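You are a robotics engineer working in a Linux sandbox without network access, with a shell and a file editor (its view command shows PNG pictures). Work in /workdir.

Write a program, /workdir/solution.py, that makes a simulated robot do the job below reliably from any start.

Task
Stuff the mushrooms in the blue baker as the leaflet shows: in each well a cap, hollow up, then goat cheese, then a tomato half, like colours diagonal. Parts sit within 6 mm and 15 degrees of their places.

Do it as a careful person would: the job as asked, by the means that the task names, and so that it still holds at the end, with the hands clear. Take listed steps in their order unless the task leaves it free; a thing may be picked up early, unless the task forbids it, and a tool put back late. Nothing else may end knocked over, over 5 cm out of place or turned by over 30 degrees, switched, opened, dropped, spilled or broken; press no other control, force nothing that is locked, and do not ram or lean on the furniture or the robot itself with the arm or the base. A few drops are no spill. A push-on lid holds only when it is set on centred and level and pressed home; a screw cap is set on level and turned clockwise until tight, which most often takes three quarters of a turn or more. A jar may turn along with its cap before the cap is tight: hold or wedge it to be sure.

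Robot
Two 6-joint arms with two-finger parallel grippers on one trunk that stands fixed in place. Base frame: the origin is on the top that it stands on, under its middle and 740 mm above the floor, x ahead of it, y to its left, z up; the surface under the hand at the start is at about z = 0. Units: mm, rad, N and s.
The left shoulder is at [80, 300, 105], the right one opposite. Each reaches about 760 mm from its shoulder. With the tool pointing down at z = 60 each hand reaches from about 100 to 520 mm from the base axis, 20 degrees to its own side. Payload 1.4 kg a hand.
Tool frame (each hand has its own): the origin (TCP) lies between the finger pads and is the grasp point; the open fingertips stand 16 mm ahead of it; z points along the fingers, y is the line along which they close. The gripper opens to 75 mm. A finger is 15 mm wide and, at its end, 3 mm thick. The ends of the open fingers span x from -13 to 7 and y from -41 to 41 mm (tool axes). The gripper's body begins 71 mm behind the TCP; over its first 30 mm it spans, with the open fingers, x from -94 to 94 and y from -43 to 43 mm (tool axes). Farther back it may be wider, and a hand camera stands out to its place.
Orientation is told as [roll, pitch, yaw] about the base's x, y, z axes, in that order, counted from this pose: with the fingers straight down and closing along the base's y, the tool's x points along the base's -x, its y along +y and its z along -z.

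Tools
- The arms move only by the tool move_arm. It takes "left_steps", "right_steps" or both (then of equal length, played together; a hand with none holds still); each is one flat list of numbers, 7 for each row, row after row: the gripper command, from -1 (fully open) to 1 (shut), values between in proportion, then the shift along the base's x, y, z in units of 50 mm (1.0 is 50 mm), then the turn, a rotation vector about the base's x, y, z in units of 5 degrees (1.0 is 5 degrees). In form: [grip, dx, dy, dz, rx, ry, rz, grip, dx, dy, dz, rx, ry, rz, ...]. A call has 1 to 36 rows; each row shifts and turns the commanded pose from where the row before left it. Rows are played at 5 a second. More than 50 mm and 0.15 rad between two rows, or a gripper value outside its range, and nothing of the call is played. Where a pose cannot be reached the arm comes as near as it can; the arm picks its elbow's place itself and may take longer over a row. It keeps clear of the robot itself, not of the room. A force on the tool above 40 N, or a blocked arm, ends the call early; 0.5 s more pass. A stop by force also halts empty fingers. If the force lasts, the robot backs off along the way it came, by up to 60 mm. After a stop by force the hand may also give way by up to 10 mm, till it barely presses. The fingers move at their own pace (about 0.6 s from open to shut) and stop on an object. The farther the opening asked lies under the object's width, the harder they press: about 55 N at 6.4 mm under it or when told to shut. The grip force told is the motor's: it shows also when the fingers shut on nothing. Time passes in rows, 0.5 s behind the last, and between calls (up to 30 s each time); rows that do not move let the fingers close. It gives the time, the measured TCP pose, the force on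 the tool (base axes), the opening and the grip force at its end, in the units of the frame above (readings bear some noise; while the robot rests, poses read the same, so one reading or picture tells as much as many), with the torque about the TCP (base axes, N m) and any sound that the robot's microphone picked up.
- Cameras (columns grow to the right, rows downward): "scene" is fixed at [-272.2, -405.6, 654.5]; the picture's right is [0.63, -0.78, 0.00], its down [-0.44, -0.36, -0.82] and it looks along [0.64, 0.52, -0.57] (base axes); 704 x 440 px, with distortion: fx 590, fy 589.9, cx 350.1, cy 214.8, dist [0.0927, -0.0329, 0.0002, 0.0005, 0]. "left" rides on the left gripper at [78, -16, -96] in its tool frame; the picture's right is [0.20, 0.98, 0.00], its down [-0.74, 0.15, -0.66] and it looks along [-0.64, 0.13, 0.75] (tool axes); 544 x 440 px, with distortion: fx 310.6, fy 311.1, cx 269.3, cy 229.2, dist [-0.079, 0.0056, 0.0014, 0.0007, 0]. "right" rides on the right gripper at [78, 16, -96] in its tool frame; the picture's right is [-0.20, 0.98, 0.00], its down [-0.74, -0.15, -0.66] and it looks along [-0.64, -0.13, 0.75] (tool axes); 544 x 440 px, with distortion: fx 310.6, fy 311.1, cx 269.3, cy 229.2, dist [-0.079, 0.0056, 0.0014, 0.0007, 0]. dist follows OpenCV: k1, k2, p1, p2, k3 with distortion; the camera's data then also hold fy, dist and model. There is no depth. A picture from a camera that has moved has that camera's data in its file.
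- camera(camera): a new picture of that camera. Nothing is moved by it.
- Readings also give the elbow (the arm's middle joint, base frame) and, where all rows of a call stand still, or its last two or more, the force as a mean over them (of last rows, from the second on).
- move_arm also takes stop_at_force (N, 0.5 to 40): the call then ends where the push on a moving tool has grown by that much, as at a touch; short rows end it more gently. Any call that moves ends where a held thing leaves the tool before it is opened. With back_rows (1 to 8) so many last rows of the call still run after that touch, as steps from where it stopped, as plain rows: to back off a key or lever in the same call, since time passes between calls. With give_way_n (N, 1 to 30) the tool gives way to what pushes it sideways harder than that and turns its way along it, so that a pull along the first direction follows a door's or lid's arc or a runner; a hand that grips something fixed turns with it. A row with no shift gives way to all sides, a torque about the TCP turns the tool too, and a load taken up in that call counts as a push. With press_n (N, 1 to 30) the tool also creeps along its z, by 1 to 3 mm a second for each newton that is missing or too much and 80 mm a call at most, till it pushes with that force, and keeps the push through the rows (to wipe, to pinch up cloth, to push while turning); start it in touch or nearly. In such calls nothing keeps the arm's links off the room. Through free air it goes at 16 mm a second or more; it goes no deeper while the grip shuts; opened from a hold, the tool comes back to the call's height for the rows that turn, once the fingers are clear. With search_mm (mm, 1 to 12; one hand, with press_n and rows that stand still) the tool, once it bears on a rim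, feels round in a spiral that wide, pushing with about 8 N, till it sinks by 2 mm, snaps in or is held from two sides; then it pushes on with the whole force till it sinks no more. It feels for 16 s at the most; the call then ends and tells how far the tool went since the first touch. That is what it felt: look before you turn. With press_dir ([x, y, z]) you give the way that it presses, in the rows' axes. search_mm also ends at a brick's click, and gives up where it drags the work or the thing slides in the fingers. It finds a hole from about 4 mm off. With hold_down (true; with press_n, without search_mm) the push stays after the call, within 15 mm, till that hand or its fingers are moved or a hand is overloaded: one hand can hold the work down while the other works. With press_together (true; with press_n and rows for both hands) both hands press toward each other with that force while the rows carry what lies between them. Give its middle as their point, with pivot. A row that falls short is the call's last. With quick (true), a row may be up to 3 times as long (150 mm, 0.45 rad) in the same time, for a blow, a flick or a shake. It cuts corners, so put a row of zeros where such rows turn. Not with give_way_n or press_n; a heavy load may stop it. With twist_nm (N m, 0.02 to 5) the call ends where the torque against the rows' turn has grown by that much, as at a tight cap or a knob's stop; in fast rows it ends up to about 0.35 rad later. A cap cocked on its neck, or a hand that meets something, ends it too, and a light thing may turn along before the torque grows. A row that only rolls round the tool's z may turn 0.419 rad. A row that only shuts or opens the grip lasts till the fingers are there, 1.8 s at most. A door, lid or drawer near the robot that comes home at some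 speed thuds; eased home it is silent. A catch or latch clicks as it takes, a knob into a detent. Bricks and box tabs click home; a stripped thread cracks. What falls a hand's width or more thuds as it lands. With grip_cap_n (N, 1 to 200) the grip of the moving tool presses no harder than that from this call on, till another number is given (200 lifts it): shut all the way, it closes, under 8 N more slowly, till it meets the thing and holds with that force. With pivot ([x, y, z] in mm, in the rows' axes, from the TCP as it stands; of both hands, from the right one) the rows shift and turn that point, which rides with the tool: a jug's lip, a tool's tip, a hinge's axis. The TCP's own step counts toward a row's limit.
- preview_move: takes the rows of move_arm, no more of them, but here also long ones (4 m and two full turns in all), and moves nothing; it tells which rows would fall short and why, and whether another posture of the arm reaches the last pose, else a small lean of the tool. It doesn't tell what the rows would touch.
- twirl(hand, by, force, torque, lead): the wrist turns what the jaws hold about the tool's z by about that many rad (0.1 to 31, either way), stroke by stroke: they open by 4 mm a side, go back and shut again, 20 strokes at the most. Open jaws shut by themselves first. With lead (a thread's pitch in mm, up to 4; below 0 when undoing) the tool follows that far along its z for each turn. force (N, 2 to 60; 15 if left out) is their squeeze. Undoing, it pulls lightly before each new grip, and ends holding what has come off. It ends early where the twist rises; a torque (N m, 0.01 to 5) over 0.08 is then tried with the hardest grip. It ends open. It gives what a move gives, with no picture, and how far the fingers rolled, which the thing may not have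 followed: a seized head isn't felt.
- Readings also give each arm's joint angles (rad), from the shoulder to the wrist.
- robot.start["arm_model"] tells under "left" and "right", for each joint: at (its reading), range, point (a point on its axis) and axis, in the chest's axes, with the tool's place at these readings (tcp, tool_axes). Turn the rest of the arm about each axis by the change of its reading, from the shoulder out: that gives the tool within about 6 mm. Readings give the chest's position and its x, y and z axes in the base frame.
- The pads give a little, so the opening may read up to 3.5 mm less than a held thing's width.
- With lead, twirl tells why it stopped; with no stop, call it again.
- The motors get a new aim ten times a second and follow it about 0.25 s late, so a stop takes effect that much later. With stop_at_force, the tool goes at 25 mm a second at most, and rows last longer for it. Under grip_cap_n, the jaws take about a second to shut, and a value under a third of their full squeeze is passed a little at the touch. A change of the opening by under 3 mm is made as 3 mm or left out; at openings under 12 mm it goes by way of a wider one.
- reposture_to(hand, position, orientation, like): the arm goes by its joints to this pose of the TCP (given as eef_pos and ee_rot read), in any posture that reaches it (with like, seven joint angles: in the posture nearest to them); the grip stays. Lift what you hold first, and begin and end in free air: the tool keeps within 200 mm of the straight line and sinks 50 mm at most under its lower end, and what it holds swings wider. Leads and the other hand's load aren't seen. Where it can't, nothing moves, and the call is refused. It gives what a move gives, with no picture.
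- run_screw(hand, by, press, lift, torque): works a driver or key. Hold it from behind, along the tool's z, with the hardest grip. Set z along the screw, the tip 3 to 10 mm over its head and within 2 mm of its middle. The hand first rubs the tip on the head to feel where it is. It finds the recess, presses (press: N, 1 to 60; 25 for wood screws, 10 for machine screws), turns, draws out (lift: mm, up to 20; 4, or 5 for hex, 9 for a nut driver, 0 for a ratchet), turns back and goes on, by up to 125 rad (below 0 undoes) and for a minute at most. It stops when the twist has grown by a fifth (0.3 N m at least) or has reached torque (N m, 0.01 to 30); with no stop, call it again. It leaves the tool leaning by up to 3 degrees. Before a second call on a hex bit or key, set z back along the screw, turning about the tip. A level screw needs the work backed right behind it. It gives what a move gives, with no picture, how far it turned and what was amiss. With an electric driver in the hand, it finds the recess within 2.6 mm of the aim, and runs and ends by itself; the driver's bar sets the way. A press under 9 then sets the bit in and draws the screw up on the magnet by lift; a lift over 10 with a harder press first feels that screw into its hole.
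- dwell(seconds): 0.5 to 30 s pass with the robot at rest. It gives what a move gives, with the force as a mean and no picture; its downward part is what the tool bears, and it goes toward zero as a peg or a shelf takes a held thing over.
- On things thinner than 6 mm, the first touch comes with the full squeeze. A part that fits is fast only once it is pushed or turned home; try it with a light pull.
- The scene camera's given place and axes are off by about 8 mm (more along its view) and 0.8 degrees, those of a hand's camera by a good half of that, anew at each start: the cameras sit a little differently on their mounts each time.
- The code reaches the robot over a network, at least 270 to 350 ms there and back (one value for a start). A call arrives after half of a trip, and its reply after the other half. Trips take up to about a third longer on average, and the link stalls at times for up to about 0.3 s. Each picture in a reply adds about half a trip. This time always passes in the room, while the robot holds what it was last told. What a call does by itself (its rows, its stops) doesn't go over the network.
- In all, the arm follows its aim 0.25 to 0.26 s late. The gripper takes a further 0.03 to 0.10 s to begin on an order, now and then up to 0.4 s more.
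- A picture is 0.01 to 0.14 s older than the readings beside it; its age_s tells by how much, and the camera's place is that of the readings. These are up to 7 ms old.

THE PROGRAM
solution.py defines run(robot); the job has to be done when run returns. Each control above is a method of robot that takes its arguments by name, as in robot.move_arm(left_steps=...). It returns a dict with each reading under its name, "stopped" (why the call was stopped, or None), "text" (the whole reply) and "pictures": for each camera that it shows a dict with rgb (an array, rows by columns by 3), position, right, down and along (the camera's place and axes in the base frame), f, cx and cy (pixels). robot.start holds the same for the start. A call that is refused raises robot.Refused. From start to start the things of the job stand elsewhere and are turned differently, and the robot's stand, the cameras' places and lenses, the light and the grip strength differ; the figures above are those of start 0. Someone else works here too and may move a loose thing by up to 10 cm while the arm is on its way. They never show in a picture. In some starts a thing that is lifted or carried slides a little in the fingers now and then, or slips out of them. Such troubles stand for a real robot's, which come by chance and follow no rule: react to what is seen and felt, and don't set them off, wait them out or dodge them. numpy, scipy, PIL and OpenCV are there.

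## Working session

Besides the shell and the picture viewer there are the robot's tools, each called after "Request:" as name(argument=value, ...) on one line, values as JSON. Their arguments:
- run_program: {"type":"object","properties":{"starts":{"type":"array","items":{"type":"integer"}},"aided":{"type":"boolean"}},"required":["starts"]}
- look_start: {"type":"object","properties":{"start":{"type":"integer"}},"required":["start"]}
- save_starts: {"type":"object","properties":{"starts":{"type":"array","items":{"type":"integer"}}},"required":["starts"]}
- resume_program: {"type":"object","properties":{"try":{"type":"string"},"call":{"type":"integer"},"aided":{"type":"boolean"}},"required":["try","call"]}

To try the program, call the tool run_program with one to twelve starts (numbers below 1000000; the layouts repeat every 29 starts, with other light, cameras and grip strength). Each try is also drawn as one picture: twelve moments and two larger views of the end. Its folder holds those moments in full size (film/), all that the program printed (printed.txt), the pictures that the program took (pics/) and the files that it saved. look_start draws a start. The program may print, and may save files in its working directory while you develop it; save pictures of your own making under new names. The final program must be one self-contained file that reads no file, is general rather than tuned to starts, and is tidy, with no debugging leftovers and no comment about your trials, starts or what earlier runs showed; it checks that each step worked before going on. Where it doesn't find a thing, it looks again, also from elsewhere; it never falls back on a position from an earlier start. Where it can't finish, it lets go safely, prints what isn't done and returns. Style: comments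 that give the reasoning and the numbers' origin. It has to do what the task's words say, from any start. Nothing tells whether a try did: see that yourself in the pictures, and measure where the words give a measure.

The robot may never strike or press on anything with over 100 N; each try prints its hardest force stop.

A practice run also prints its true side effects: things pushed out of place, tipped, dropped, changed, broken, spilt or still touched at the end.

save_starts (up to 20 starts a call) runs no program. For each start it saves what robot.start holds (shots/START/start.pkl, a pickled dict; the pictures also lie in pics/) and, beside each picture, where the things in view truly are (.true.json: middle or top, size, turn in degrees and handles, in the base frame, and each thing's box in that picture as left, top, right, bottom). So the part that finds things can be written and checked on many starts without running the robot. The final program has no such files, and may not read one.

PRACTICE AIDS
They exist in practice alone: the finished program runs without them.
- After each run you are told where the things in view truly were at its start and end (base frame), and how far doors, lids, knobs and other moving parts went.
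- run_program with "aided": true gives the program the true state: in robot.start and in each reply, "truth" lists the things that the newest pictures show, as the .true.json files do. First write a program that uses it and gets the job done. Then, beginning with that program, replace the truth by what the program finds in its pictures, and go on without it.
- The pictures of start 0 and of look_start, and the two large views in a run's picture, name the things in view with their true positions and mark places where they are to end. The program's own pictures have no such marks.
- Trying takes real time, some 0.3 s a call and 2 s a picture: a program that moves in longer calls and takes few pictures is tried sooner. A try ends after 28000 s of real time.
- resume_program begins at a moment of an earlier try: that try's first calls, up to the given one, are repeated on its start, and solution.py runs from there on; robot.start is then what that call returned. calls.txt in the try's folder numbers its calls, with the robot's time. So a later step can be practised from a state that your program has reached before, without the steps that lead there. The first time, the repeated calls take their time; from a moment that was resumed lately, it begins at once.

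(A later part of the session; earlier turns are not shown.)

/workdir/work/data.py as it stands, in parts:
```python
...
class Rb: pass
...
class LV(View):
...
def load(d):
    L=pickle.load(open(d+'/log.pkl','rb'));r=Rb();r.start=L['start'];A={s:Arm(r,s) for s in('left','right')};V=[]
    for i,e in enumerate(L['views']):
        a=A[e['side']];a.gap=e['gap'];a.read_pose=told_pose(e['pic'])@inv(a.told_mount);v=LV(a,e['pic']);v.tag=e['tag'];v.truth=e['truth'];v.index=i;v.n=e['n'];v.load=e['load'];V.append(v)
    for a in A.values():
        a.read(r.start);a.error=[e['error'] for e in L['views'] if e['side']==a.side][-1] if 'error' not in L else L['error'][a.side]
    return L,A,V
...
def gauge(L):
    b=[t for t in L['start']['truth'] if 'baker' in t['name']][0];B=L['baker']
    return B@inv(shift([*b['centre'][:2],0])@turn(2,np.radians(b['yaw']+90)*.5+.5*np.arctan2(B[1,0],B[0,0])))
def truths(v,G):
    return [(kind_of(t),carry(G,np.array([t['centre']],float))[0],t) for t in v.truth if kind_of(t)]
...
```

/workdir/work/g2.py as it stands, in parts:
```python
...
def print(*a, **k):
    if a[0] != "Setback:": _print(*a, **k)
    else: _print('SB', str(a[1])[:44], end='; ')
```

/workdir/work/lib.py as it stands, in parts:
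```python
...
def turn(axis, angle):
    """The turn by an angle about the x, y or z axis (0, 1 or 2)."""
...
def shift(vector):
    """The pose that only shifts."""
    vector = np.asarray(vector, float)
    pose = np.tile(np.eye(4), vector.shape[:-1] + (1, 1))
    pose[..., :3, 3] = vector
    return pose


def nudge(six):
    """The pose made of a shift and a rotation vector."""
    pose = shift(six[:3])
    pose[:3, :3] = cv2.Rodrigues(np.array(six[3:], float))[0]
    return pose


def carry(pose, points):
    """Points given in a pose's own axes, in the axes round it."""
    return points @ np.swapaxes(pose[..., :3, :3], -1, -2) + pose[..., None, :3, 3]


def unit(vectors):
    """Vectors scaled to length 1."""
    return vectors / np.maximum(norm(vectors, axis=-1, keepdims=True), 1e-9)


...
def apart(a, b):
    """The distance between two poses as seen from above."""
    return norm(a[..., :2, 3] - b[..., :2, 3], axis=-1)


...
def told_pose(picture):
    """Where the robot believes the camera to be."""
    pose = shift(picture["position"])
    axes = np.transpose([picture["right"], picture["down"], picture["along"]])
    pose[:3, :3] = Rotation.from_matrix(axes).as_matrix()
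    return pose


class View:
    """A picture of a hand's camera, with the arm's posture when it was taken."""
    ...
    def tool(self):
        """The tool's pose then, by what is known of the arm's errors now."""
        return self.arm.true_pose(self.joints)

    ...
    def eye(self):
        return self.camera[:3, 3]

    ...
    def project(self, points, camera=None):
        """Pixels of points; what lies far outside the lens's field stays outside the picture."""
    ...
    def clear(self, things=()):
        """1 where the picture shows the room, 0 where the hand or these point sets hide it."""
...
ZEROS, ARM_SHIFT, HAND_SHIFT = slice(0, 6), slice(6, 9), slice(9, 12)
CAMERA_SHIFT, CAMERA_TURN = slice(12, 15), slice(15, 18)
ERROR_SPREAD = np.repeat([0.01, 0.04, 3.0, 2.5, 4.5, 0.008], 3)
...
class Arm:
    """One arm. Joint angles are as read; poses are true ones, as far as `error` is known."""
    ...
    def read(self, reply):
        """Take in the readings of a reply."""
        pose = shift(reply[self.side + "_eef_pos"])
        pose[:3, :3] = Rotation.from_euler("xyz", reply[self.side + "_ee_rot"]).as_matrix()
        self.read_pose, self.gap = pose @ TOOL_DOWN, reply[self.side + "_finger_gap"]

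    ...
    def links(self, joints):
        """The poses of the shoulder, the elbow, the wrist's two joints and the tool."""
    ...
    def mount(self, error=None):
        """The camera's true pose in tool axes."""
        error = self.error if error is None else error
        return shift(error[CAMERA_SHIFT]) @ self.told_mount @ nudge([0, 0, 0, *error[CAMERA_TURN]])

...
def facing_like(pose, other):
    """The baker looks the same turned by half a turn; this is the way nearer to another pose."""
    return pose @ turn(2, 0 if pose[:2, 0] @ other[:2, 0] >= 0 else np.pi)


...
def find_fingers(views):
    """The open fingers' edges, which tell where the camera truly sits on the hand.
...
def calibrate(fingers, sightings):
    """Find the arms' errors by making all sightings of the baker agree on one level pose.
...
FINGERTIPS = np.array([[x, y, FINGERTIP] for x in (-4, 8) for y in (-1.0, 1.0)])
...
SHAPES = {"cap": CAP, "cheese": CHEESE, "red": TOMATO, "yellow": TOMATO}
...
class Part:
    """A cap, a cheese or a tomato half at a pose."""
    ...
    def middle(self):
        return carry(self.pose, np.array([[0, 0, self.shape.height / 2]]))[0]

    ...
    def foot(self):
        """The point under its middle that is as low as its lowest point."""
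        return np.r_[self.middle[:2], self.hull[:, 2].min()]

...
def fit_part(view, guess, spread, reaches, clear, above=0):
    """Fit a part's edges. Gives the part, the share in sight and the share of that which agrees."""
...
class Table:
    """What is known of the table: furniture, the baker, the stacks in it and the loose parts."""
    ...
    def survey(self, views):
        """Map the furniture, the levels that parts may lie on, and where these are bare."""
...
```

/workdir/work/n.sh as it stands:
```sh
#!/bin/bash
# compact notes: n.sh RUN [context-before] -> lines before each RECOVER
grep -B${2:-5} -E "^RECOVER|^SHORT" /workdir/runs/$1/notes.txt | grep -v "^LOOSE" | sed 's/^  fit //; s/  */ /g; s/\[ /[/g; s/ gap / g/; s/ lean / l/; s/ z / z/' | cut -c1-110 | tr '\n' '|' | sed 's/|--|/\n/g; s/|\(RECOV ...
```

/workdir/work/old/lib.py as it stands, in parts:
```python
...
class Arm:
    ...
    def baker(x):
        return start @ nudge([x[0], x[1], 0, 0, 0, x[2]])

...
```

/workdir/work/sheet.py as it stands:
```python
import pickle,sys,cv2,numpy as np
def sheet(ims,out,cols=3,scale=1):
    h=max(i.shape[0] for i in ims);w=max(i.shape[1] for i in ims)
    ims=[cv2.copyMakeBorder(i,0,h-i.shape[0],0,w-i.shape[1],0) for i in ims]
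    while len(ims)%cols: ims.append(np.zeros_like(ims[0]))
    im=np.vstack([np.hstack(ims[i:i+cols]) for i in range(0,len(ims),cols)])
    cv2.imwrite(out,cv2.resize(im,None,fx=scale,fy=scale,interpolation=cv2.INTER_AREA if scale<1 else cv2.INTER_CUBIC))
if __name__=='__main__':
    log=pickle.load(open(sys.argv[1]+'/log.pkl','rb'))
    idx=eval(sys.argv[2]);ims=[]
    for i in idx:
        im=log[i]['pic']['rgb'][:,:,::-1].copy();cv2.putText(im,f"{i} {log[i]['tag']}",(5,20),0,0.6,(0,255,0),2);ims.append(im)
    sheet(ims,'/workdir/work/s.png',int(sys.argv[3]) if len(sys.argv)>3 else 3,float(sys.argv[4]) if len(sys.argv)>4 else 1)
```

Request:
run_program(starts=[108,109], aided=true)

```text
start 108: the program ran to its end; ended at 1008 s after 699 calls; force stops 0; side effects: none; picture: runs/031_start108/film.png
truly, at the start (base frame, mm): blue mushroom baker middle [325.0, 176.0, 8.0], turned -89.0 degrees; mushroom cap middle [220.0, 268.0, 15.0], turned 165.0 degrees; goat cheese round middle [112.0, -130.0, 10.0], turned 159.0 degrees; red tomato half middle [459.0, -40.0, 18.0], turned 161.0 degrees; mushroom cap middle [442.0, 357.0, 18.0], turned 23.0 degrees; goat cheese round middle [578.0, -42.0, 10.0], turned -48.0 degrees; yellow tomato half middle [109.0, -2.0, 11.0], turned -102.0 degrees; mushroom cap middle [181.0, 489.0, 12.0], turned -75.0 degrees; goat cheese round middle [327.0, -82.0, 17.0], turned 27.0 degrees; yellow tomato half middle [373.0, -154.0, 11.0], turned 74.0 degrees; mushroom cap middle [200.0, 70.0, 16.0], turned 117.0 degrees; goat cheese round middle [489.0, -154.0, 10.0], turned 43.0 degrees; red tomato half middle [406.0, -73.0, 18.0], turned -110.0 degrees; yellow probe lead middle [377.0, -289.0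, 2.0]; red-tied lamb shank middle [393.0, -387.0, 32.0], turned 0.0 degrees; red probe lead middle [377.0, -209.0, 2.0]
truly, at the end (base frame, mm): blue mushroom baker middle [391.0, 202.0, 8.0], turned -89.0 degrees; mushroom cap middle [349.0, 243.0, 18.0], turned -157.0 degrees; goat cheese round middle [435.0, 243.0, 31.0], turned -140.0 degrees; red tomato half middle [351.0, 162.0, 52.0], turned 171.0 degrees; mushroom cap middle [432.0, 161.0, 18.0], turned -12.0 degrees; goat cheese round middle [433.0, 161.0, 31.0], turned 36.0 degrees; yellow tomato half middle [350.0, 243.0, 52.0], turned -40.0 degrees; mushroom cap middle [434.0, 243.0, 18.0], turned -141.0 degrees; goat cheese round middle [350.0, 162.0, 31.0], turned 73.0 degrees; yellow tomato half middle [434.0, 160.0, 52.0], turned 106.0 degrees; mushroom cap middle [349.0, 163.0, 18.0], turned -57.0 degrees; goat cheese round middle [351.0, 243.0, 31.0], turned 111.0 degrees; red tomato half middle [433.0, 243.0, 52.0], turned -87.0 degrees; yellow probe middle [247.0, -310.0, 6.0], turned 90.0 degrees; small maple board middle [306.0, 394.0, 6.0], turned -78.0 degrees; yellow plug middle [231.0, -270.0, 6.0], turned 90.0 degrees
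SB the baker wasn't seen where it stood; SB the baker wasn't seen where it stood; SB the baker wasn't seen where it stood; SB the goat cheese wasn't seen where it lay; SB the goat cheese wasn't seen where it lay; SB the goat cheese wasn't seen where it lay; All four mushrooms are stuffed.
cpu 91 views 158

start 109: the program ran to its end; ended at 822 s after 592 calls; force stops 0; side effects: none; picture: runs/031_start109/film.png
truly, at the start (base frame, mm): blue mushroom baker middle [330.0, 180.0, 8.0], turned -90.0 degrees; mushroom cap middle [453.0, 313.0, 18.0], turned -78.0 degrees; goat cheese round middle [293.0, 56.0, 17.0], turned -68.0 degrees; red tomato half middle [383.0, -55.0, 18.0], turned -11.0 degrees; mushroom cap middle [161.0, 199.0, 12.0], turned -34.0 degrees; goat cheese round middle [461.0, 24.0, 17.0], turned -149.0 degrees; yellow tomato half middle [332.0, -137.0, 11.0], turned 104.0 degrees; mushroom cap middle [174.0, 287.0, 12.0], turned 10.0 degrees; goat cheese round middle [271.0, -119.0, 10.0], turned 1.0 degrees; yellow tomato half middle [155.0, 124.0, 11.0], turned -73.0 degrees; mushroom cap middle [365.0, 528.0, 12.0], turned -26.0 degrees; goat cheese round middle [401.0, -161.0, 10.0], turned -67.0 degrees; red tomato half middle [72.0, 38.0, 11.0], turned -180.0 degrees; yellow probe lead middle [377.0, -289.0, 2.0]; red-tied lamb shank middle [393.0, -387.0, 32.0], turned 0.0 degrees; red probe lead middle [377.0, -209.0, 2.0]
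truly, at the end (base frame, mm): blue mushroom baker middle [330.0, 180.0, 8.0], turned -90.0 degrees; mushroom cap middle [371.0, 223.0, 18.0], turned 120.0 degrees; goat cheese round middle [287.0, 138.0, 31.0], turned -68.0 degrees; red tomato half middle [373.0, 222.0, 52.0], turned 18.0 degrees; mushroom cap middle [287.0, 138.0, 18.0], turned 33.0 degrees; goat cheese round middle [373.0, 137.0, 31.0], turned -126.0 degrees; yellow tomato half middle [289.0, 221.0, 52.0], turned 142.0 degrees; mushroom cap middle [288.0, 223.0, 18.0], turned 18.0 degrees; goat cheese round middle [372.0, 222.0, 31.0], turned 55.0 degrees; yellow tomato half middle [373.0, 137.0, 52.0], turned -43.0 degrees; mushroom cap middle [372.0, 137.0, 18.0], turned 72.0 degrees; goat cheese round middle [288.0, 222.0, 31.0], turned -44.0 degrees; red tomato half middle [288.0, 137.0, 52.0], turned -129.0 degrees; yellow probe middle [247.0, -310.0, 6.0], turned 90.0 degrees; small maple board middle [330.0, 388.0, 6.0], turned -90.0 degrees; yellow plug middle [231.0, -270.0, 6.0], turned 90.0 degrees
SB the mushroom cap wasn't seen where it lay; SB the fingers don't get round the mushroom cap; SB the mushroom cap wasn't seen where it lay; All four mushrooms are stuffed.
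cpu 80 views 128
```

Request:
save_starts(starts=[108,109])

```text
shots/108: start.pkl, pics/000_scene.true.json, pics/000_right.true.json, pics/000_left.true.json
shots/109: start.pkl, pics/000_scene.true.json, pics/000_right.true.json, pics/000_left.true.json
```

```bash
cd /workdir/work; export OMP_NUM_THREADS=1 OPENBLAS_NUM_THREADS=1; cp final_v1.py ../solution.py; for r in 031_start108 031_start109; do echo == $r; ./n.sh $r 4; done; ls ../runs/030_start108/pics/*.png | sed 's/.*\///; s/.png//' | head -40 | tr '\n' ' '
```

```text
== 031_start108
v23 cap [0.4 0.2 0. ] l14 z0.1 g75.0|v24 cap [0.6 0.2 -0.1] l14 z-0.0 g75.0|DELIVER 62 left|v25 cap [0.3 -0.8 0.5] l1 z45.4 g54.6|RECOVER 68 the baker wasn't seen where it stood
DELIVER 69 left|v27 cap [0.1 0.3 0.9] l1 z46.8 g54.6|RECOVER 75 the baker wasn't seen where it stood
DELIVER 76 left|v29 cap [-0.1 0.2 -0. ] l2 z43.5 g54.6|v30 cap [0. -0.1 0.1] l2 z21.1 g54.6|v31 cap [0.1 -0.1 0.1] l1 z13.5 g54.6|RECOVER 97 the baker wasn't seen where it stood
v106 cheese [0.3 1. -0.2] l12 z-0.0 g75.0
v107 cheese [2.8 3.5 1.3] l3 z3.7 g47.0|v108 cheese [1.2 3.4 2.5] l7 z0.7 g47.0|v109 cheese None g47.0|RECOVER 464 the goat cheese wasn't seen where it lay
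v111 cheese [0.1 2. -0.3] l22 z-0.3 g75.0
v112 cheese [1.2 2.2 1.3] l4 z5.5 g47.0|v113 cheese [0.3 4. 2.2] l2 z1.7 g47.0|v114 cheese None g47.0|RECOVER 480 the goat cheese wasn't seen where it lay
PICK 484 left cheese [111.8 -127.4 12.2] l0 holds 17
v116 cheese [0.9 -2.1 1.3] l2 z1.0 g75.0|v117 cheese [-0.2 6.8 1.7] l9 z-0.7 g47.0|v118 cheese None g47.0|RECOVER 493 the goat cheese wasn't seen where it lay

== 031_start109
PICK 44 left cap [159.4 197. 10. ] l3 holds 17|v21 cap [-0. 0. 0.2] l1 z0.1 g75.0|v22 cap None g75.0|RECOVER 54 the mushroom cap wasn't seen where it lay
PICK 90 left cap [114.7 161.1 12.3] l2 holds 17
v31 cap [0.2 -0.1 1.2] l2 z1.2 g75.0|v32 cap [-0.2 -1.5 1.8] l2 z1.2 g75.0|v33 cap [-0.5 0.3 1.6] l2 z1.0 g75.0|SHORT 137 1: the arm would meet the robot's body; short by 7.0 mm and 0.017 rad)|right_eef_pos: [259.8, -361.4, 152.1]|right_ee_rot: [-0.015, -0.091, -0.293]|right_ft_force: [-0.1, 0.9, -0.4]|right_torque: [-0.|SHORT 138 1: the arm would meet the robot's body; short by 5.0 mm and 0.017 rad)|right_eef_pos: [259.8, -361.4, 152.1]|right_ee_rot: [-0.015, -0.091, -0.293]|right_ft_force: [0.4, -0.2, 0.0]|right_torque: [0.0,|SHORT 139 1: the arm would meet the robot's body; short by 6.0 mm and 0.017 rad)|right_eef_pos: [259.8, -361.4, 152.1]|right_ee_rot: [-0.015, -0.091, -0.293]|right_ft_force: [0.4, 0.2, 0.2]|right_torque: [-0.03|SHORT 140 1: the arm would meet the robot's body; short by 5.0 mm and 0.017 rad)|right_eef_pos: [259.8, -361.4, 152.1]|right_ee_rot: [-0.015, -0.091, -0.293]|right_ft_force: [0.9, 1.3, -0.3]|right_torque: [-0.0|SHORT 141 1: the arm would meet the robot's body; short by 5.0 mm and 0.017 rad)|right_eef_pos: [259.8, -361.4, 152.1]|right_ee_rot: [-0.015, -0.091, -0.293]|right_ft_force: [0.3, 0.1, -0.2]|right_torque: [-0.0|SHORT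 142 1: the arm would meet the robot's body; short by 4.0 mm and 0.017 rad)|right_eef_pos: [259.8, -361.4, 152.1]|right_ee_rot: [-0.015, -0.091, -0.293]|right_ft_force: [-0.3, -0.1, 0.0]|right_torque: [-0.|RECOVER 142 the fingers don't get round the mushroom cap
v48 cap [0.4 -1.3 0.1] l1 z6.7 g75.0
ACCEPT 249 True well 2 [0.4 -1.3 6. ]|PICK 249 left cap [161.6 198.9 12.6] l0 holds 17|v49 cap None g75.0|RECOVER 251 the mushroom cap wasn't seen where it lay

000_left 000_right 000_scene 003_left 006_left 008_left 010_left 013_left 015_left 017_left 020_left 022_left 025_left 027_left 029_left 034_right 036_right 039_right 042_right 044_right 047_right 049_right 051_right 054_right 058_left 061_left 064_left 068_left 072_left 075_left 083_left 085_left 090_left 098_left 105_left 110_left 113_left 120_left 123_left 131_left 
```

```bash
cd /workdir/work; export OMP_NUM_THREADS=1 OPENBLAS_NUM_THREADS=1
cat >> data.py <<'EOF'
EOF
cat > un.py <<'EOF'
"""views of an unaided run, from its pics folder"""
from data import *
import json
def load_pics(run,start):
    r=Rb();r.start=pickle.load(open(f'../shots/{start}/start.pkl','rb'));A={s:Arm(r,s) for s in('left','right')};V={}
    for f in sorted(glob.glob(f'../runs/{run}/pics/*.png')):
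        n,side=f.split('/')[-1][:-4].split('_')
        if int(n)==0: continue
        p=json.load(open(f[:-3]+'json'));p['rgb']=cv2.imencode('.png',cv2.imread(f)[:,:,::-1])[1];a=A[side];a.read_pose=told_pose(p)@inv(a.told_mount);a.gap=75.;V[int(n)]=LV(a,p)
    for a in A.values(): a.read(r.start)
    return r,A,V
def recal(A,S):
    for a in A.values(): a.error=np.zeros(18)
    fingers=[];sight=[]
    for side,cnt in(('left',8),('right',5)):
        own=[v for v in S if v.arm.side==side][-cnt-4:]
        fingers.append(find_fingers(own[:cnt]));print(side,'fingers',A[side].error[CAMERA_SHIFT],len(fingers[-1].points));sight+=list(filter(None,map(find_baker,own)))
    b,mis=calibrate(fingers,sight);return b,mis,fingers,sight
def show(e): return f'zeros {np.degrees(e[ZEROS])} arm {e[ARM_SHIFT]} hand {e[HAND_SHIFT]} cam {e[CAMERA_SHIFT]} turn {np.degrees(e[CAMERA_TURN]).round(2).tolist()}'
if __name__=='__main__':
    r,A,V=load_pics('030_start108',108);S=list(V.values())[:21]
    b,mis,F,sight=recal(A,S);print(b[:3,3],mis,[e.view.arm.side[0] for _,e in sight])
    for a in A.values(): print(a.side,show(a.error))
    L,A2,V2=load('../runs/031_start108');print(L['baker'][:3,3])
    for a in A2.values(): print(a.side,show(a.error))
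    T=Table();T.baker=b;T.survey(S)
    for n in (657,662,665,674,678,681,692,697,700):
        v=V[n];v.gap=75 if n in(657,674,692) else 40.4
        g=Part('yellow',shift([373,-154,0]));p=fit_part(v,g,(12,4,.1,0),(14,10,7,5,3,2),v.clear())
        tips=carry(v.tool,FINGERTIPS*[1,20,1])
        print(n,p[0].foot,p[1:],'tool',v.tool[:3,3],'tips z',tips[:,2].min().round(1),'read z',v.arm.links(v.joints)[-1][2,3].round(1),'q',np.degrees(v.joints).round())
EOF
python3 un.py
```

```text
left fingers [-2.1  2.9  1.7] 69
right fingers [ 0.3 -3.1 -1.6] 70
[321.4 176.9   0. ] [0.8 0.2 0.4 0.3 0.4 0.9 0.9 0.9 0.4 0.5 0.3 0.6] ['l', 'l', 'l', 'l', 'l', 'l', 'l', 'l', 'r', 'r', 'r', 'r']
left zeros [ 0.2 -0.9  0.9  3.2 -2.9  4.1] arm [0.8 0.2 3.2] hand [-2.6  1.5 -1.4] cam [-1.7  3.8  1.8] turn [-0.13, -0.43, -0.32]
right zeros [ 0.1 -0.2  0.7  2.  -0.5  1.8] arm [-0.8 -0.2 -1.7] hand [-2.2 -2.3 -2.7] cam [ 0.9 -2.9 -1. ] turn [-0.24, -0.25, -0.17]
[321.7 176.8   0. ]
left zeros [ 0.6 -0.6  0.4  3.6 -2.8  4.2] arm [1.  0.6 2.7] hand [-3.2  0.9 -0.5] cam [-1.8  3.4  1.8] turn [-0.11, -0.27, -0.32]
right zeros [-0.3  0.6  0.2  2.3 -0.4  2.7] arm [-1.  -0.6  1.2] hand [-2.5 -3.2 -3.7] cam [ 0.9 -3.1 -1.1] turn [-0.23, -0.18, -0.24]
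657 [ 370.4 -156.5    3.4] (np.float64(1.0), np.float64(1.0)) tool [383.3 -87.2 132.7] tips z 109.9 read z 129.1 q [-37.  41.  60.  59. -33.  75.]
662 [ 368.5 -154.7    7.6] (np.float64(1.0), np.float64(1.0)) tool [ 383.6 -133.6   68.2] tips z 50.8 read z 64.7 q [-45.  61.  34.  76. -19. 101.]
665 [ 368.  -154.3    7.6] (np.float64(1.0), np.float64(1.0)) tool [ 374.7 -147.4   28. ] tips z 10.7 read z 24.9 q [-47.  60.  43.  66. -19. 104.]
674 [ 372.2 -154.1    3.2] (np.float64(1.0), np.float64(1.0)) tool [ 343.1 -108.6  138.9] tips z 114.7 read z 142.3 q [-49.  25.  79.  45. -10.  96.]
678 [ 369.2 -154.8    8.6] (np.float64(1.0), np.float64(1.0)) tool [ 385.7 -131.4   65.6] tips z 48.2 read z 62.0 q [-45.  61.  32.  77. -19. 101.]
681 [ 368.1 -154.1    7.5] (np.float64(1.0), np.float64(1.0)) tool [ 374.2 -147.3   28.1] tips z 10.8 read z 25.1 q [-47.  60.  44.  66. -19. 104.]
692 [ 370.7 -154.2    5.2] (np.float64(1.0), np.float64(1.0)) tool [ 352.6 -111.9   95.6] tips z 71.5 read z 98.6 q [-48.  29.  85.  37. -10.  95.]
697 [ 370.  -153.6    7.5] (np.float64(1.0), np.float64(1.0)) tool [ 391.3 -127.9   62.6] tips z 45.7 read z 58.6 q [-42.  59.  41.  70. -26.  99.]
700 [ 368.  -154.7    8.7] (np.float64(1.0), np.float64(1.0)) tool [ 376.4 -145.1   27.9] tips z 11.0 read z 24.4 q [-44.  58.  51.  59. -26. 102.]
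```

```bash
cd /workdir/work; export OMP_NUM_THREADS=1 OPENBLAS_NUM_THREADS=1
cat > z1.py <<'EOF'
"""arm model error at each at-hand view (free depth fit against truth)"""
from data import *
out=[]
for d in sorted(glob.glob('../runs/02[2349]*/log.pkl')+glob.glob('../runs/031*/log.pkl')):
    d=d[:-8];L,A,V=load(d);G=gauge(L)
    for v in V:
        if v.tag!='pick' or not v.truth: continue
        T=truths(v,G)
        if not T: continue
        k,c,t=min(T,key=lambda t:norm(t[1]-v.tool[:3,3]))
        if norm(c-v.tool[:3,3])>32 or t.get('tilt',0)>3: continue
        g=Part(k,shift(c-[0,0,SHAPES[k].height/2]));p,sh,ag=fit_part(v,g,(8,8,.02,0),(20,14,10,7,5,3,2),v.clear())
        if ag<.75: continue
        r=norm(v.tool[:2,3]-v.arm.foot[:2])
        out.append(dict(run=d[8:],side=v.arm.side,kind=k,r=r,err=p.middle-c,q=v.joints,i=v.index,c=c))
pickle.dump(out,open('z1.pkl','wb'))
EOF
time python3 z1.py; python3 - <<'EOF'
import pickle,numpy as np
np.set_printoptions(suppress=True,precision=1)
o=pickle.load(open('/workdir/work/z1.pkl','rb'))
for side in('left','right'):
  for lo,hi in((0,200),(200,300),(300,400),(400,450),(450,500),(500,700)):
    for kinds in(('cap',),('cheese',),('red','yellow')):
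        e=np.array([x['err'] for x in o if x['side']==side and lo<=x['r']<hi and x['kind'] in kinds])
        if len(e)>1: print(side,lo,hi,kinds[0],len(e),'z mean %.1f sd %.1f min %.1f max %.1f'%(e[:,2].mean(),e[:,2].std(),e[:,2].min(),e[:,2].max()),'xy rms %.1f'%np.sqrt((e[:,:2]**2).sum(1).mean()))
EOF
```

```text
left 0 200 cap 44 z mean 0.9 sd 1.4 min -1.8 max 3.6 xy rms 2.0
left 0 200 cheese 6 z mean 0.0 sd 0.8 min -1.2 max 1.1 xy rms 2.7
left 0 200 red 14 z mean 0.9 sd 1.1 min -0.7 max 3.0 xy rms 2.5
left 200 300 cap 22 z mean 0.5 sd 1.1 min -1.8 max 2.9 xy rms 2.3
left 200 300 cheese 5 z mean 1.0 sd 0.7 min 0.0 max 2.1 xy rms 2.3
left 200 300 red 21 z mean 1.2 sd 1.8 min -2.6 max 4.7 xy rms 2.2
left 300 400 cap 39 z mean 1.6 sd 2.2 min -1.9 max 6.9 xy rms 2.3
left 300 400 cheese 31 z mean 2.6 sd 2.2 min -0.4 max 8.5 xy rms 1.9
left 300 400 red 23 z mean 2.9 sd 1.9 min -1.0 max 6.1 xy rms 2.2
left 400 450 cap 9 z mean 2.0 sd 1.4 min -0.0 max 4.1 xy rms 3.3
left 400 450 cheese 26 z mean 3.4 sd 2.6 min 0.6 max 9.4 xy rms 1.8
left 400 450 red 20 z mean 3.4 sd 2.0 min -1.3 max 7.1 xy rms 2.1
left 450 500 cheese 15 z mean 3.2 sd 2.2 min 0.1 max 8.0 xy rms 2.0
left 450 500 red 14 z mean 3.7 sd 2.2 min -1.9 max 7.6 xy rms 1.9
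left 500 700 cheese 13 z mean 3.6 sd 2.8 min -1.0 max 8.3 xy rms 2.9
left 500 700 red 19 z mean 3.7 sd 1.6 min 1.4 max 7.8 xy rms 2.0
right 0 200 cheese 3 z mean -2.6 sd 0.9 min -3.7 max -1.5 xy rms 3.9
right 0 200 red 5 z mean -1.9 sd 0.8 min -3.2 max -0.8 xy rms 3.5
right 200 300 cheese 9 z mean -2.9 sd 1.5 min -5.9 max -0.7 xy rms 2.7
right 200 300 red 4 z mean -3.5 sd 1.6 min -5.7 max -1.2 xy rms 4.5
right 300 400 cap 3 z mean -0.0 sd 0.7 min -0.9 max 0.9 xy rms 2.9
right 300 400 cheese 13 z mean -3.6 sd 1.1 min -5.8 max -1.6 xy rms 2.3
right 300 400 red 7 z mean -0.8 sd 1.4 min -3.4 max 0.6 xy rms 3.3
right 400 450 cheese 7 z mean -3.4 sd 0.9 min -4.4 max -1.7 xy rms 1.7
right 400 450 red 4 z mean -0.7 sd 2.2 min -3.3 max 2.7 xy rms 3.9
right 450 500 cheese 9 z mean -2.8 sd 0.8 min -4.0 max -1.7 xy rms 2.8
right 450 500 red 7 z mean -3.0 sd 1.7 min -5.8 max -1.1 xy rms 3.6
right 500 700 cheese 3 z mean -5.4 sd 2.9 min -8.6 max -1.5 xy rms 4.4
real	0m25.015s
user	0m22.163s
sys	0m1.274s
```

```bash
cd /workdir/work; export OMP_NUM_THREADS=1 OPENBLAS_NUM_THREADS=1
cat > z2.py <<'EOF'
"""collect observations (baker edges, finger edges, part points in camera axes) per run"""
from data import *
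runs=sorted(glob.glob('../runs/02[2349]*/log.pkl')+glob.glob('../runs/031*/log.pkl'))[int(sys.argv[1])::2]
for d in runs:
    d=d[:-8];L,A,V=load(d);G=gauge(L);pts=[]
    b0=[t for t in L['start']['truth'] if 'baker' in t['name']][0]
    S=[v for v in V if v.tag=='survey'][-21:]
    bs=[t for v in S for t in (v.truth or []) if 'baker' in t['name']]
    if norm(np.array(bs[-1]['centre'])-b0['centre'])>2: print('moved',d);continue
    for v in V:
        if v.tag not in('pick','examine') or not v.truth or v.load: continue
        for k,c,t in truths(v,G):
            dist=norm(c-v.eye);uv=v.project(c[None])[0]
            if t.get('tilt',0)>2 or dist>300 or not(40<uv[0]<500 and 40<uv[1]<300) or apart(shift(c),L['baker'])<90: continue
            g=Part(k,shift(c-[0,0,SHAPES[k].height/2]));p,sh,ag=fit_part(v,g,(8,10,.02,0),(16,10,7,5,3,2),v.clear())
            if ag<.8 or sh<.8: continue
            pts.append(dict(side=v.arm.side,q=v.joints,local=carry(inv(v.camera),p.middle[None])[0],true=np.array(t['centre'],float),kind=k,tag=v.tag,i=v.index,athand=norm(c-v.tool[:3,3])<32))
    for a in A.values(): a.error=np.zeros(18)
    F=[];B=[]
    for side,cnt in(('left',8),('right',5)):
        own=[v for v in S if v.arm.side==side][-cnt-4:]
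        F.append(find_fingers(own[:cnt]));B+=list(filter(None,map(find_baker,own)))
    def strip(e):
        v=e.view;return dict(side=v.arm.side,q=v.joints,focal=v.focal,centre=v.centre,dist=v.dist,points=e.points,pixels=e.pixels,normals=e.normals)
    pickle.dump(dict(start=L['start'],pts=pts,F=[strip(e) for e in F],B=[(p,strip(e)) for p,e in B],baker=b0,e0={s:a.error for s,a in A.items()}),open('obs/'+d[8:]+'.pkl','wb'))
    print(d,len(pts),len(B),flush=True)
EOF
mkdir -p obs; (python3 z2.py 0 > /tmp/z0.txt 2>&1 &) ; time python3 z2.py 1 > /tmp/z1.txt 2>&1; sleep 20; cat /tmp/z0.txt /tmp/z1.txt | sed 's/..\/runs\///' | tr '\n' ';'
```

```text
022_start46 42 13;022_start56 58 12;022_start59 40 12;023_start62 33 13;023_start64 46 13;023_start66 48 12;023_start68 40 14;023_start70 49 13;024_start34 34 13;024_start61 52 14;024_start73 32 12;024_start76 44 11;024_start78 40 13;024_start84 65 10;029_start121 37 13;029_start95 43 12;029_start97 50 12;moved 031_start108;022_start51 59 11;022_start58 47 12;022_start60 50 12;023_start63 13 13;023_start65 40 12;023_start67 45 11;023_start69 52 12;023_start71 43 12;024_start5 36 13;024_start63 41 13;024_start74 45 12;024_start77 39 12;024_start81 44 13;024_start86 39 13;029_start94 45 12;029_start96 45 9;029_start98 52 10;031_start109 59 11;
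real	1m38.140s
user	1m30.290s
sys	0m4.814s
```

```bash
cd /workdir/work; export OMP_NUM_THREADS=1 OPENBLAS_NUM_THREADS=1
cat > z3.py <<'EOF'
from data import *
import lib
def torques(arm,q):
    sh,el,wr,ha,to=arm.links(q);P=lambda T:T[...,:3,3]
    grip=P(to@shift([-44,0,-100]))
    masses=[(1.47,(P(sh)+P(el))/2,1),(0.98,(P(el)+P(wr))/2,2),(0.47,(P(wr)+P(ha))/2,3),(0.4,P(ha),4),(0.7,grip,5),(0.1,P(to@shift([70,0,-100])),5)]
    axes=[None,(sh[...,:3,1],P(sh)),(el[...,:3,1],P(el)),(wr[...,:3,1],P(wr)),(ha[...,:3,0],P(ha)),(-to[...,:3,2],P(to@shift([-44,0,0])))]
    out=np.zeros(q.shape)
    for j in range(1,6):
        a,o=axes[j]
        for m,p,k in masses:
            if k>=j: out[...,j]+=(np.cross(p-o,[0,0,-m*9.81e-3])*a).sum(-1)
    return out
class Run:
    def __init__(s,f):
        s.name=f.split('/')[-1][:-4];s.D=D=pickle.load(open(f,'rb'));r=Rb();r.start=D['start'];s.A={k:Arm(r,k) for k in('left','right')}
        s.B=shift([*D['baker']['centre'][:2],0])@turn(2,np.radians(D['baker']['yaw']+90))
        s.B=facing_like(s.B,D['B'][0][0])
        s.v=View.__new__(View);e=D['F'][0]
        s.P={}
        for side,a in s.A.items():
            p=[x for x in D['pts'] if x['side']==side];b=[(pp,e) for pp,e in D['B'] if e['side']==side]
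            q=np.array([x['q'] for x in p]+[e['q'] for _,e in b]+[a.rest])
            s.P[side]=dict(q=q,tau=torques(a,q),n=len(p),local=np.array([x['local'] for x in p]).reshape(-1,3),true=np.array([x['true'] for x in p]).reshape(-1,3),at=np.array([x['athand'] for x in p],bool),b=b,f=[e for e in D['F'] if e['side']==side][0],kind=[x['kind'] for x in p])
    def proj(s,e,pts,cam):
        s.v.focal,s.v.centre,s.v.dist=e['focal'],e['centre'],e['dist'];return((s.v.project(pts,cam)-e['pixels'])*e['normals']).sum(1)
    def cams(s,side,err,bend):
        a,P=s.A[side],s.P[side];tool=a.links(P['q']+err[ZEROS]+bend)[-1]@shift(err[HAND_SHIFT])
        sh=err[ARM_SHIFT]+a.links(a.rest)[-1][:3,3]-tool[-1,:3,3]
        return shift(sh)@tool@a.mount(err)
    def point_errors(s,side,cams,baker):
        P=s.P[side];c=cams[:P['n']];seen=np.einsum('nij,nj->ni',c[:,:3,:3],P['local'])+c[:,:3,3]
        return seen-carry(baker@inv(s.B),P['true'])
    def point_res(s,side,cams,baker):
        P=s.P[side];e=s.point_errors(side,cams,baker);c=cams[:P['n']];w=unit(np.einsum('nij,nj->ni',c[:,:3,:3],P['local']));d=norm(P['local'],axis=1)
        al=(e*w).sum(1);return (e-al[:,None]*w)/.7,al/(1.2*(d/135)**2)
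    def edges(s,side,cams,baker,err):
        P=s.P[side]
        return [s.proj(e,carry(facing_like(baker,pp),e['points']),cams[P['n']+i])/2 for i,(pp,e) in enumerate(P['b'])],s.proj(P['f'],P['f']['points'],s.A[side].mount(err))
def solve(res,x,spread,rounds):
    for noise in rounds:
        r,kind=res(x);J=np.stack([(res(x+1e-3*st)[0]-r)/1e-3 for st in np.diag(spread)])
        w=np.where(kind,1/(1+(r/(5*noise))**2),0.2/(noise**2+r**2));H=(J*w)@J.T+np.eye(len(x));x=x-spread*np.linalg.solve(H,(J*w)@r+x/spread)
    return x,np.sqrt(np.diag(inv(H)))*spread
def fit(R,feat,fspread,fmean=0,points=True,sides=('left','right'),espread=ERROR_SPREAD):
    nf=len(fspread);m=18+nf
    def unpack(x): return R.B@nudge([x[0],x[1],0,0,0,x[2]]),{s:(x[3+m*i:3+m*i+18],x[3+m*i+18:3+m*(i+1)]+fmean) for i,s in enumerate(sides)}
    def res(x):
        b,E=unpack(x);o=[];k=[]
        for s in sides:
            c=R.cams(s,E[s][0],feat(R.P[s],E[s][1]));be,f=R.edges(s,c,b,E[s][0]);e=np.concatenate(be+[f]);o.append(e);k.append(np.zeros(len(e),bool))
            if points and R.P[s]['n']:
                a,d=R.point_res(s,c,b);e=np.r_[a.ravel(),d];o.append(e);k.append(np.ones(len(e),bool))
        return np.concatenate(o),np.concatenate(k)
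    x=np.concatenate([np.zeros(3)]+[np.r_[R.D['e0'][s],np.zeros(nf)] for s in sides]);spread=np.r_[50,50,.2,np.tile(np.r_[espread,fspread],len(sides))]
    x,sd=solve(res,x,spread,(8,8,3,3,1,1,.5,.5,.5))
    b,E=unpack(x);out={}
    for i,s in enumerate(sides):
        c=R.cams(s,E[s][0],feat(R.P[s],E[s][1]));be,f=R.edges(s,c,b,E[s][0])
        out[s]=dict(err=E[s][0],f=E[s][1],fsd=sd[3+m*i+18:3+m*(i+1)],pe=R.point_errors(s,c,b),res=R.point_res(s,c,b),bm=[2*np.median(abs(e)) for e in be],at=R.P[s]['at'],q=R.P[s]['q'][:R.P[s]['n']])
    return out
RUNS=[Run(f) for f in sorted(glob.glob('obs/*.pkl'))]
none=lambda P,c:0
sag=lambda P,c:P['tau']*np.r_[0,c[:4],0]
def both(P,c): return P['tau']*np.r_[0,c[:4],0]+np.tanh(P['tau']/.03)*np.r_[0,0,0,c[4:7]]
if __name__=='__main__':
    np.set_printoptions(precision=2)
    t=np.concatenate([R.P['left']['tau'] for R in RUNS]);print('tau mean',t.mean(0),'sd',t.std(0),'rest',RUNS[0].P['left']['tau'][-1])
    for name,feat,sp in(('none',none,[]),('sag',sag,[.005,.005,.03,.03]),('both',both,[.005,.005,.03,.03,.01,.01,.01])):
        O=[fit(R,feat,sp,sides=('left',))['left'] for R in RUNS[::2]]
        print(name,'lat rms',np.sqrt(np.mean(np.concatenate([(o['res'][0]**2).sum(1) for o in O])))*.7,'depth',np.concatenate([o['res'][1] for o in O]).std(),'baker px',np.mean(np.concatenate([o['bm'] for o in O])))
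        F=np.degrees([o['f'] for o in O]);print('  feat deg/Nm mean',F.mean(0),'sd',F.std(0),'post',np.degrees([o['fsd'] for o in O]).mean(0))
        E=np.array([o['err'] for o in O]);print('  zeros',np.degrees(E[:,:6].mean(0)),np.degrees(E[:,:6].std(0)),'\n  shifts',E[:,6:15].mean(0),E[:,6:15].std(0),flush=True)
EOF
time python3 z3.py
```

```text
tau mean [ 0.    6.64  5.26  0.05  0.09 -0.01] sd [0.   3.13 0.33 0.24 0.23 0.02] rest [ 0.    9.    5.16 -0.16  0.   -0.  ]
none lat rms 1.1973204207392312 depth 1.0362317311950522 baker px 0.6712559713492834
  feat deg/Nm mean [] sd [] post []
  zeros [-0.    0.11  0.28  0.94  0.28  0.65] [0.01 0.23 0.35 1.96 1.51 2.29] 
  shifts [ 0.01  0.01  0.59 -0.58 -0.31 -3.08  2.09 -0.41 -0.02] [0.01 0.01 0.94 0.64 0.57 0.69 5.8  1.98 4.76]
sag lat rms 1.1101534741840775 depth 0.9412822138763851 baker px 0.5655405556388413
  feat deg/Nm mean [ 0.07 -0.06  0.61  0.38] sd [0.02 0.11 0.27 0.7 ] post [0.01 0.07 0.16 0.34]
  zeros [-0.   -0.91  0.7   1.    0.36  0.59] [0.01 0.25 0.53 1.79 1.51 2.31] 
  shifts [ 0.01  0.01  0.29 -0.84 -0.51 -1.76  1.94 -0.38 -0.13] [0.01 0.01 0.97 0.62 0.48 1.23 5.89 1.96 4.7 ]
both lat rms 1.0900815564847541 depth 0.9241102830988085 baker px 0.545254561201201
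  feat deg/Nm mean [ 0.07 -0.05  0.55  0.07  0.02  0.15  0.02] sd [0.02 0.12 0.31 0.61 0.04 0.2  0.15] post [0.01 0.07 0.18 0.42 0.02 0.08 0.1 ]
  zeros [-0.   -0.85  0.7   0.94  0.37  0.6 ] [0.01 0.25 0.58 1.77 1.51 2.29] 
  shifts [ 0.01  0.01  0.27 -0.53 -0.54 -2.15  1.88 -0.38 -0.21] [0.01 0.01 0.99 0.69 0.47 1.03 5.9  1.96 4.68]
real	0m16.562s
user	0m15.964s
sys	0m0.149s
```

```bash
cd /workdir/work; export OMP_NUM_THREADS=1 OPENBLAS_NUM_THREADS=1
cat > z4.py <<'EOF'
from z3 import *
np.set_printoptions(precision=2)
def report(name,O):
    print(name)
    for side in('left','right'):
        pe=np.concatenate([o[side]['pe'][o[side]['at']] for o in O]);q=np.concatenate([o[side]['q'][o[side]['at']] for o in O])
        r=norm(RUNS[0].A[side].links(q)[-1][:,:2,3]-RUNS[0].A[side].foot[:2],axis=1)
        print('  ',side,' | '.join('%d-%d z %.1f±%.1f xy %.1f'%(lo,hi,pe[m,2].mean(),pe[m,2].std(),np.sqrt((pe[m,:2]**2).sum(1).mean())) for lo,hi in((0,250),(250,400),(400,480),(480,700)) for m in[(r>=lo)&(r<hi)]),'| z rms %.2f max %.1f xy rms %.2f max %.1f'%(np.sqrt((pe[:,2]**2).mean()),abs(pe[:,2]).max(),np.sqrt((pe[:,:2]**2).sum(1).mean()),norm(pe[:,:2],axis=1).max()),'px %.2f'%np.mean(np.concatenate([o[side]['bm'] for o in O])),flush=True)
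def stats(O):
    for side in('left','right'):
        E=np.array([o[side]['err'] for o in O]);F=np.degrees([o[side]['f'] for o in O])
        print(side,'zeros',np.degrees(E[:,:6].mean(0)),np.degrees(E[:,:6].std(0)),'\n  shifts',E[:,6:15].mean(0),E[:,6:15].std(0),'\n  feat',F.mean(0),F.std(0))
        cam=np.array([R.A[side].told_mount[:3,:3].T@o[side]['err'][CAMERA_SHIFT] for R,o in zip(RUNS,O)]);print('  cam in own axes',cam.mean(0),cam.std(0),'turn',np.degrees(E[:,15:].mean(0)),np.degrees(E[:,15:].std(0)))
if __name__=='__main__':
    report('now',[fit(R,none,[],points=False) for R in RUNS])
    O=[fit(R,sag,[.002,.002,.02,.02]) for R in RUNS];report('all data, sag',O);stats(O)
    report('survey, fixed sag',[fit(R,sag,[1e-5]*4,np.radians([.07,.07,.6,.4]),points=False) for R in RUNS])
EOF
time python3 z4.py
```

```text
now
   left 0-250 z 0.8±1.3 xy 2.4 | 250-400 z 1.9±2.0 xy 2.5 | 400-480 z 3.1±2.1 xy 2.4 | 480-700 z 3.7±2.3 xy 2.3 | z rms 2.99 max 8.6 xy rms 2.42 max 7.0 px 0.54
   right 0-250 z -2.7±1.3 xy 4.1 | 250-400 z -2.3±1.8 xy 3.1 | 400-480 z -2.5±1.6 xy 2.7 | 480-700 z -3.5±1.8 xy 4.2 | z rms 3.05 max 6.0 xy rms 3.34 max 7.7 px 0.56
all data, sag
   left 0-250 z 0.2±0.9 xy 0.8 | 250-400 z 0.6±1.7 xy 0.8 | 400-480 z 0.6±1.8 xy 1.0 | 480-700 z 0.0±1.6 xy 1.3 | z rms 1.60 max 5.9 xy rms 0.93 max 2.2 px 0.55
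   right 0-250 z -1.0±0.7 xy 0.9 | 250-400 z -1.1±1.4 xy 1.1 | 400-480 z -2.0±1.1 xy 0.9 | 480-700 z -3.8±1.7 xy 3.2 | z rms 2.16 max 6.4 xy rms 1.31 max 6.5 px 0.56
left zeros [-0.04 -0.94  0.57  0.75  0.09  0.03] [0.28 0.3  0.41 2.47 1.21 1.97] 
  shifts [-0.12  0.12  0.06 -0.9  -0.35 -1.45  1.26 -0.31  0.04] [0.58 0.62 1.07 0.62 0.58 1.23 4.96 2.34 4.5 ] 
  feat [ 0.08 -0.02  0.6   0.4 ] [0.02 0.08 0.23 0.67]
  cam in own axes [-0.05 -1.   -0.82] [2.01 2.46 6.34] turn [0.05 0.14 0.08] [0.36 0.27 0.25]
right zeros [-0.   -0.15  0.09  1.05 -0.06  0.65] [0.25 0.38 0.34 2.04 1.05 1.93] 
  shifts [ 0.12 -0.11  0.13 -1.25  0.44  0.78  0.44  0.19 -0.46] [0.58 0.63 1.56 1.17 0.8  2.55 4.31 2.57 4.26] 
  feat [0.03 0.05 0.59 1.09] [0.03 0.06 0.51 0.75]
  cam in own axes [ 0.1  -0.05 -0.66] [2.67 2.74 5.35] turn [0.15 0.1  0.05] [0.34 0.24 0.19]
survey, fixed sag
   left 0-250 z 0.6±1.2 xy 2.2 | 250-400 z 1.1±2.0 xy 2.0 | 400-480 z 1.3±2.4 xy 2.2 | 480-700 z 0.2±2.6 xy 2.3 | z rms 2.22 max 7.6 xy rms 2.18 max 5.6 px 0.49
   right 0-250 z -2.0±0.9 xy 2.4 | 250-400 z -1.6±1.7 xy 3.0 | 400-480 z -2.7±1.4 xy 2.7 | 480-700 z -4.8±2.3 xy 4.0 | z rms 2.90 max 8.6 xy rms 2.85 max 6.9 px 0.58
real	1m9.304s
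user	1m8.750s
sys	0m0.183s
```

```bash
cd /workdir/work; export OMP_NUM_THREADS=1 OPENBLAS_NUM_THREADS=1
cat > z5.py <<'EOF'
from z4 import *
def point_res(s,side,cams,baker):
    P=s.P[side];e=s.point_errors(side,cams,baker);c=cams[:P['n']];w=unit(np.einsum('nij,nj->ni',c[:,:3,:3],P['local']));d=norm(P['local'],axis=1)
    al=(e*w).sum(1);return (e-al[:,None]*w)/.7,al/100
Run.point_res=point_res
O=[fit(R,sag,[.0005,.002,.005,.01],np.radians([.07,.0,.6,.5])) for R in RUNS];report('bearings only',O)
rows=[(side,k,d,al*100,at,R.name) for R,o in zip(RUNS,O) for side in('left','right') for k,d,al,at in zip(R.P[side]['kind'],norm(R.P[side]['local'],axis=1),o[side]['res'][1],R.P[side]['at'])]
for side in('left','right'):
    for kinds in(('cap',),('cheese',),('red',),('yellow',)):
        print(side,kinds[0],' | '.join('%d-%d n%d %.1f±%.1f'%(lo,hi,len(e),e.mean(),e.std()) for lo,hi in((0,150),(150,195),(195,300)) for e in[np.array([r[3] for r in rows if r[0]==side and r[1] in kinds and lo<=r[2]<hi])] if len(e)))
for R,o in list(zip(RUNS,O))[:12]:
    print(R.name,*['%s %s'%(side,(o[side]['res'][1][R.P[side]['at']]*100).round(1)) for side in('left','right')])
EOF
time python3 z5.py
```

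```text
bearings only
   left 0-250 z 0.2±1.0 xy 0.8 | 250-400 z 0.8±1.8 xy 0.9 | 400-480 z 0.9±2.0 xy 1.0 | 480-700 z 0.4±2.0 xy 1.4 | z rms 1.82 max 6.4 xy rms 0.95 max 2.2 px 0.54
   right 0-250 z -1.7±0.7 xy 1.0 | 250-400 z -1.5±1.5 xy 1.1 | 400-480 z -2.4±1.2 xy 0.9 | 480-700 z -4.4±2.0 xy 3.5 | z rms 2.56 max 7.3 xy rms 1.39 max 6.9 px 0.57
left cap 0-150 n104 -0.2±1.4 | 150-195 n87 0.5±1.4 | 195-300 n121 1.5±1.7
left cheese 0-150 n77 -0.7±1.8 | 150-195 n80 -0.3±1.5 | 195-300 n130 0.4±1.6
left red 0-150 n69 -1.7±1.6 | 150-195 n94 -2.1±1.7 | 195-300 n188 -0.1±1.8
left yellow 0-150 n63 -0.6±1.9 | 150-195 n85 -0.9±1.8 | 195-300 n161 1.0±2.2
right cap 0-150 n2 -0.2±0.5 | 150-195 n1 1.4±0.0 | 195-300 n2 3.2±1.9
right cheese 0-150 n31 2.7±1.1 | 150-195 n29 3.4±1.7 | 195-300 n77 2.8±2.1
right red 0-150 n12 0.7±1.3 | 150-195 n14 -0.1±1.3 | 195-300 n42 -0.1±1.3
right yellow 0-150 n19 1.9±2.4 | 150-195 n21 2.1±2.3 | 195-300 n33 3.3±2.5
022_start46 left [-1.1  0.8  3.7  3.6  1.9  1.3 -0.4 -0.9] right []
022_start51 left [-0.6 -0.2 -0.5 -4.  -0.1  1.4 -1.2 -1.6 -2.5 -2.1] right [-0.6]
022_start56 left [-0.5 -2.2  1.3 -0.7 -0.2 -0.8  1.3  1.6 -0.3] right [7.2 2.5]
022_start58 left [-2.   0.   0.2  0.5 -2.2 -1.3 -0.   1.5 -1.4 -1.  -2.4] right []
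022_start59 left [-1.6 -0.3 -0.2 -1.9 -1.1  3.9  1.4 -2.7] right [2.3 2.9]
022_start60 left [ 0.1 -0.1  0.  -0.2 -0.2 -3.1 -0.8 -2.4 -3.4] right [1.  1.5]
023_start62 left [ 2.4  1.   1.1  0.2 -3.8 -0.2 -0.8 -3.8] right [3.3]
023_start63 left [-2.2  1.4  1.5] right []
023_start64 left [-0.5 -1.5 -0.  -1.6  0.2 -2.5 -2.  -2.  -2.  -1.8 -4.4] right [3.3]
023_start65 left [ 0.5  0.6 -0.2  0.1  0.  -1.2  1.8  0.7  0.1 -2.8] right []
023_start66 left [-0.4  0.6 -1.5 -2.9 -0.4 -1.6 -1.7  0.2] right []
023_start67 left [-0.7  0.2  0.  -0.1  0.2  0.2 -1.2 -0.6 -1.1 -1.3] right []
real	0m21.510s
user	0m21.394s
sys	0m0.096s
```

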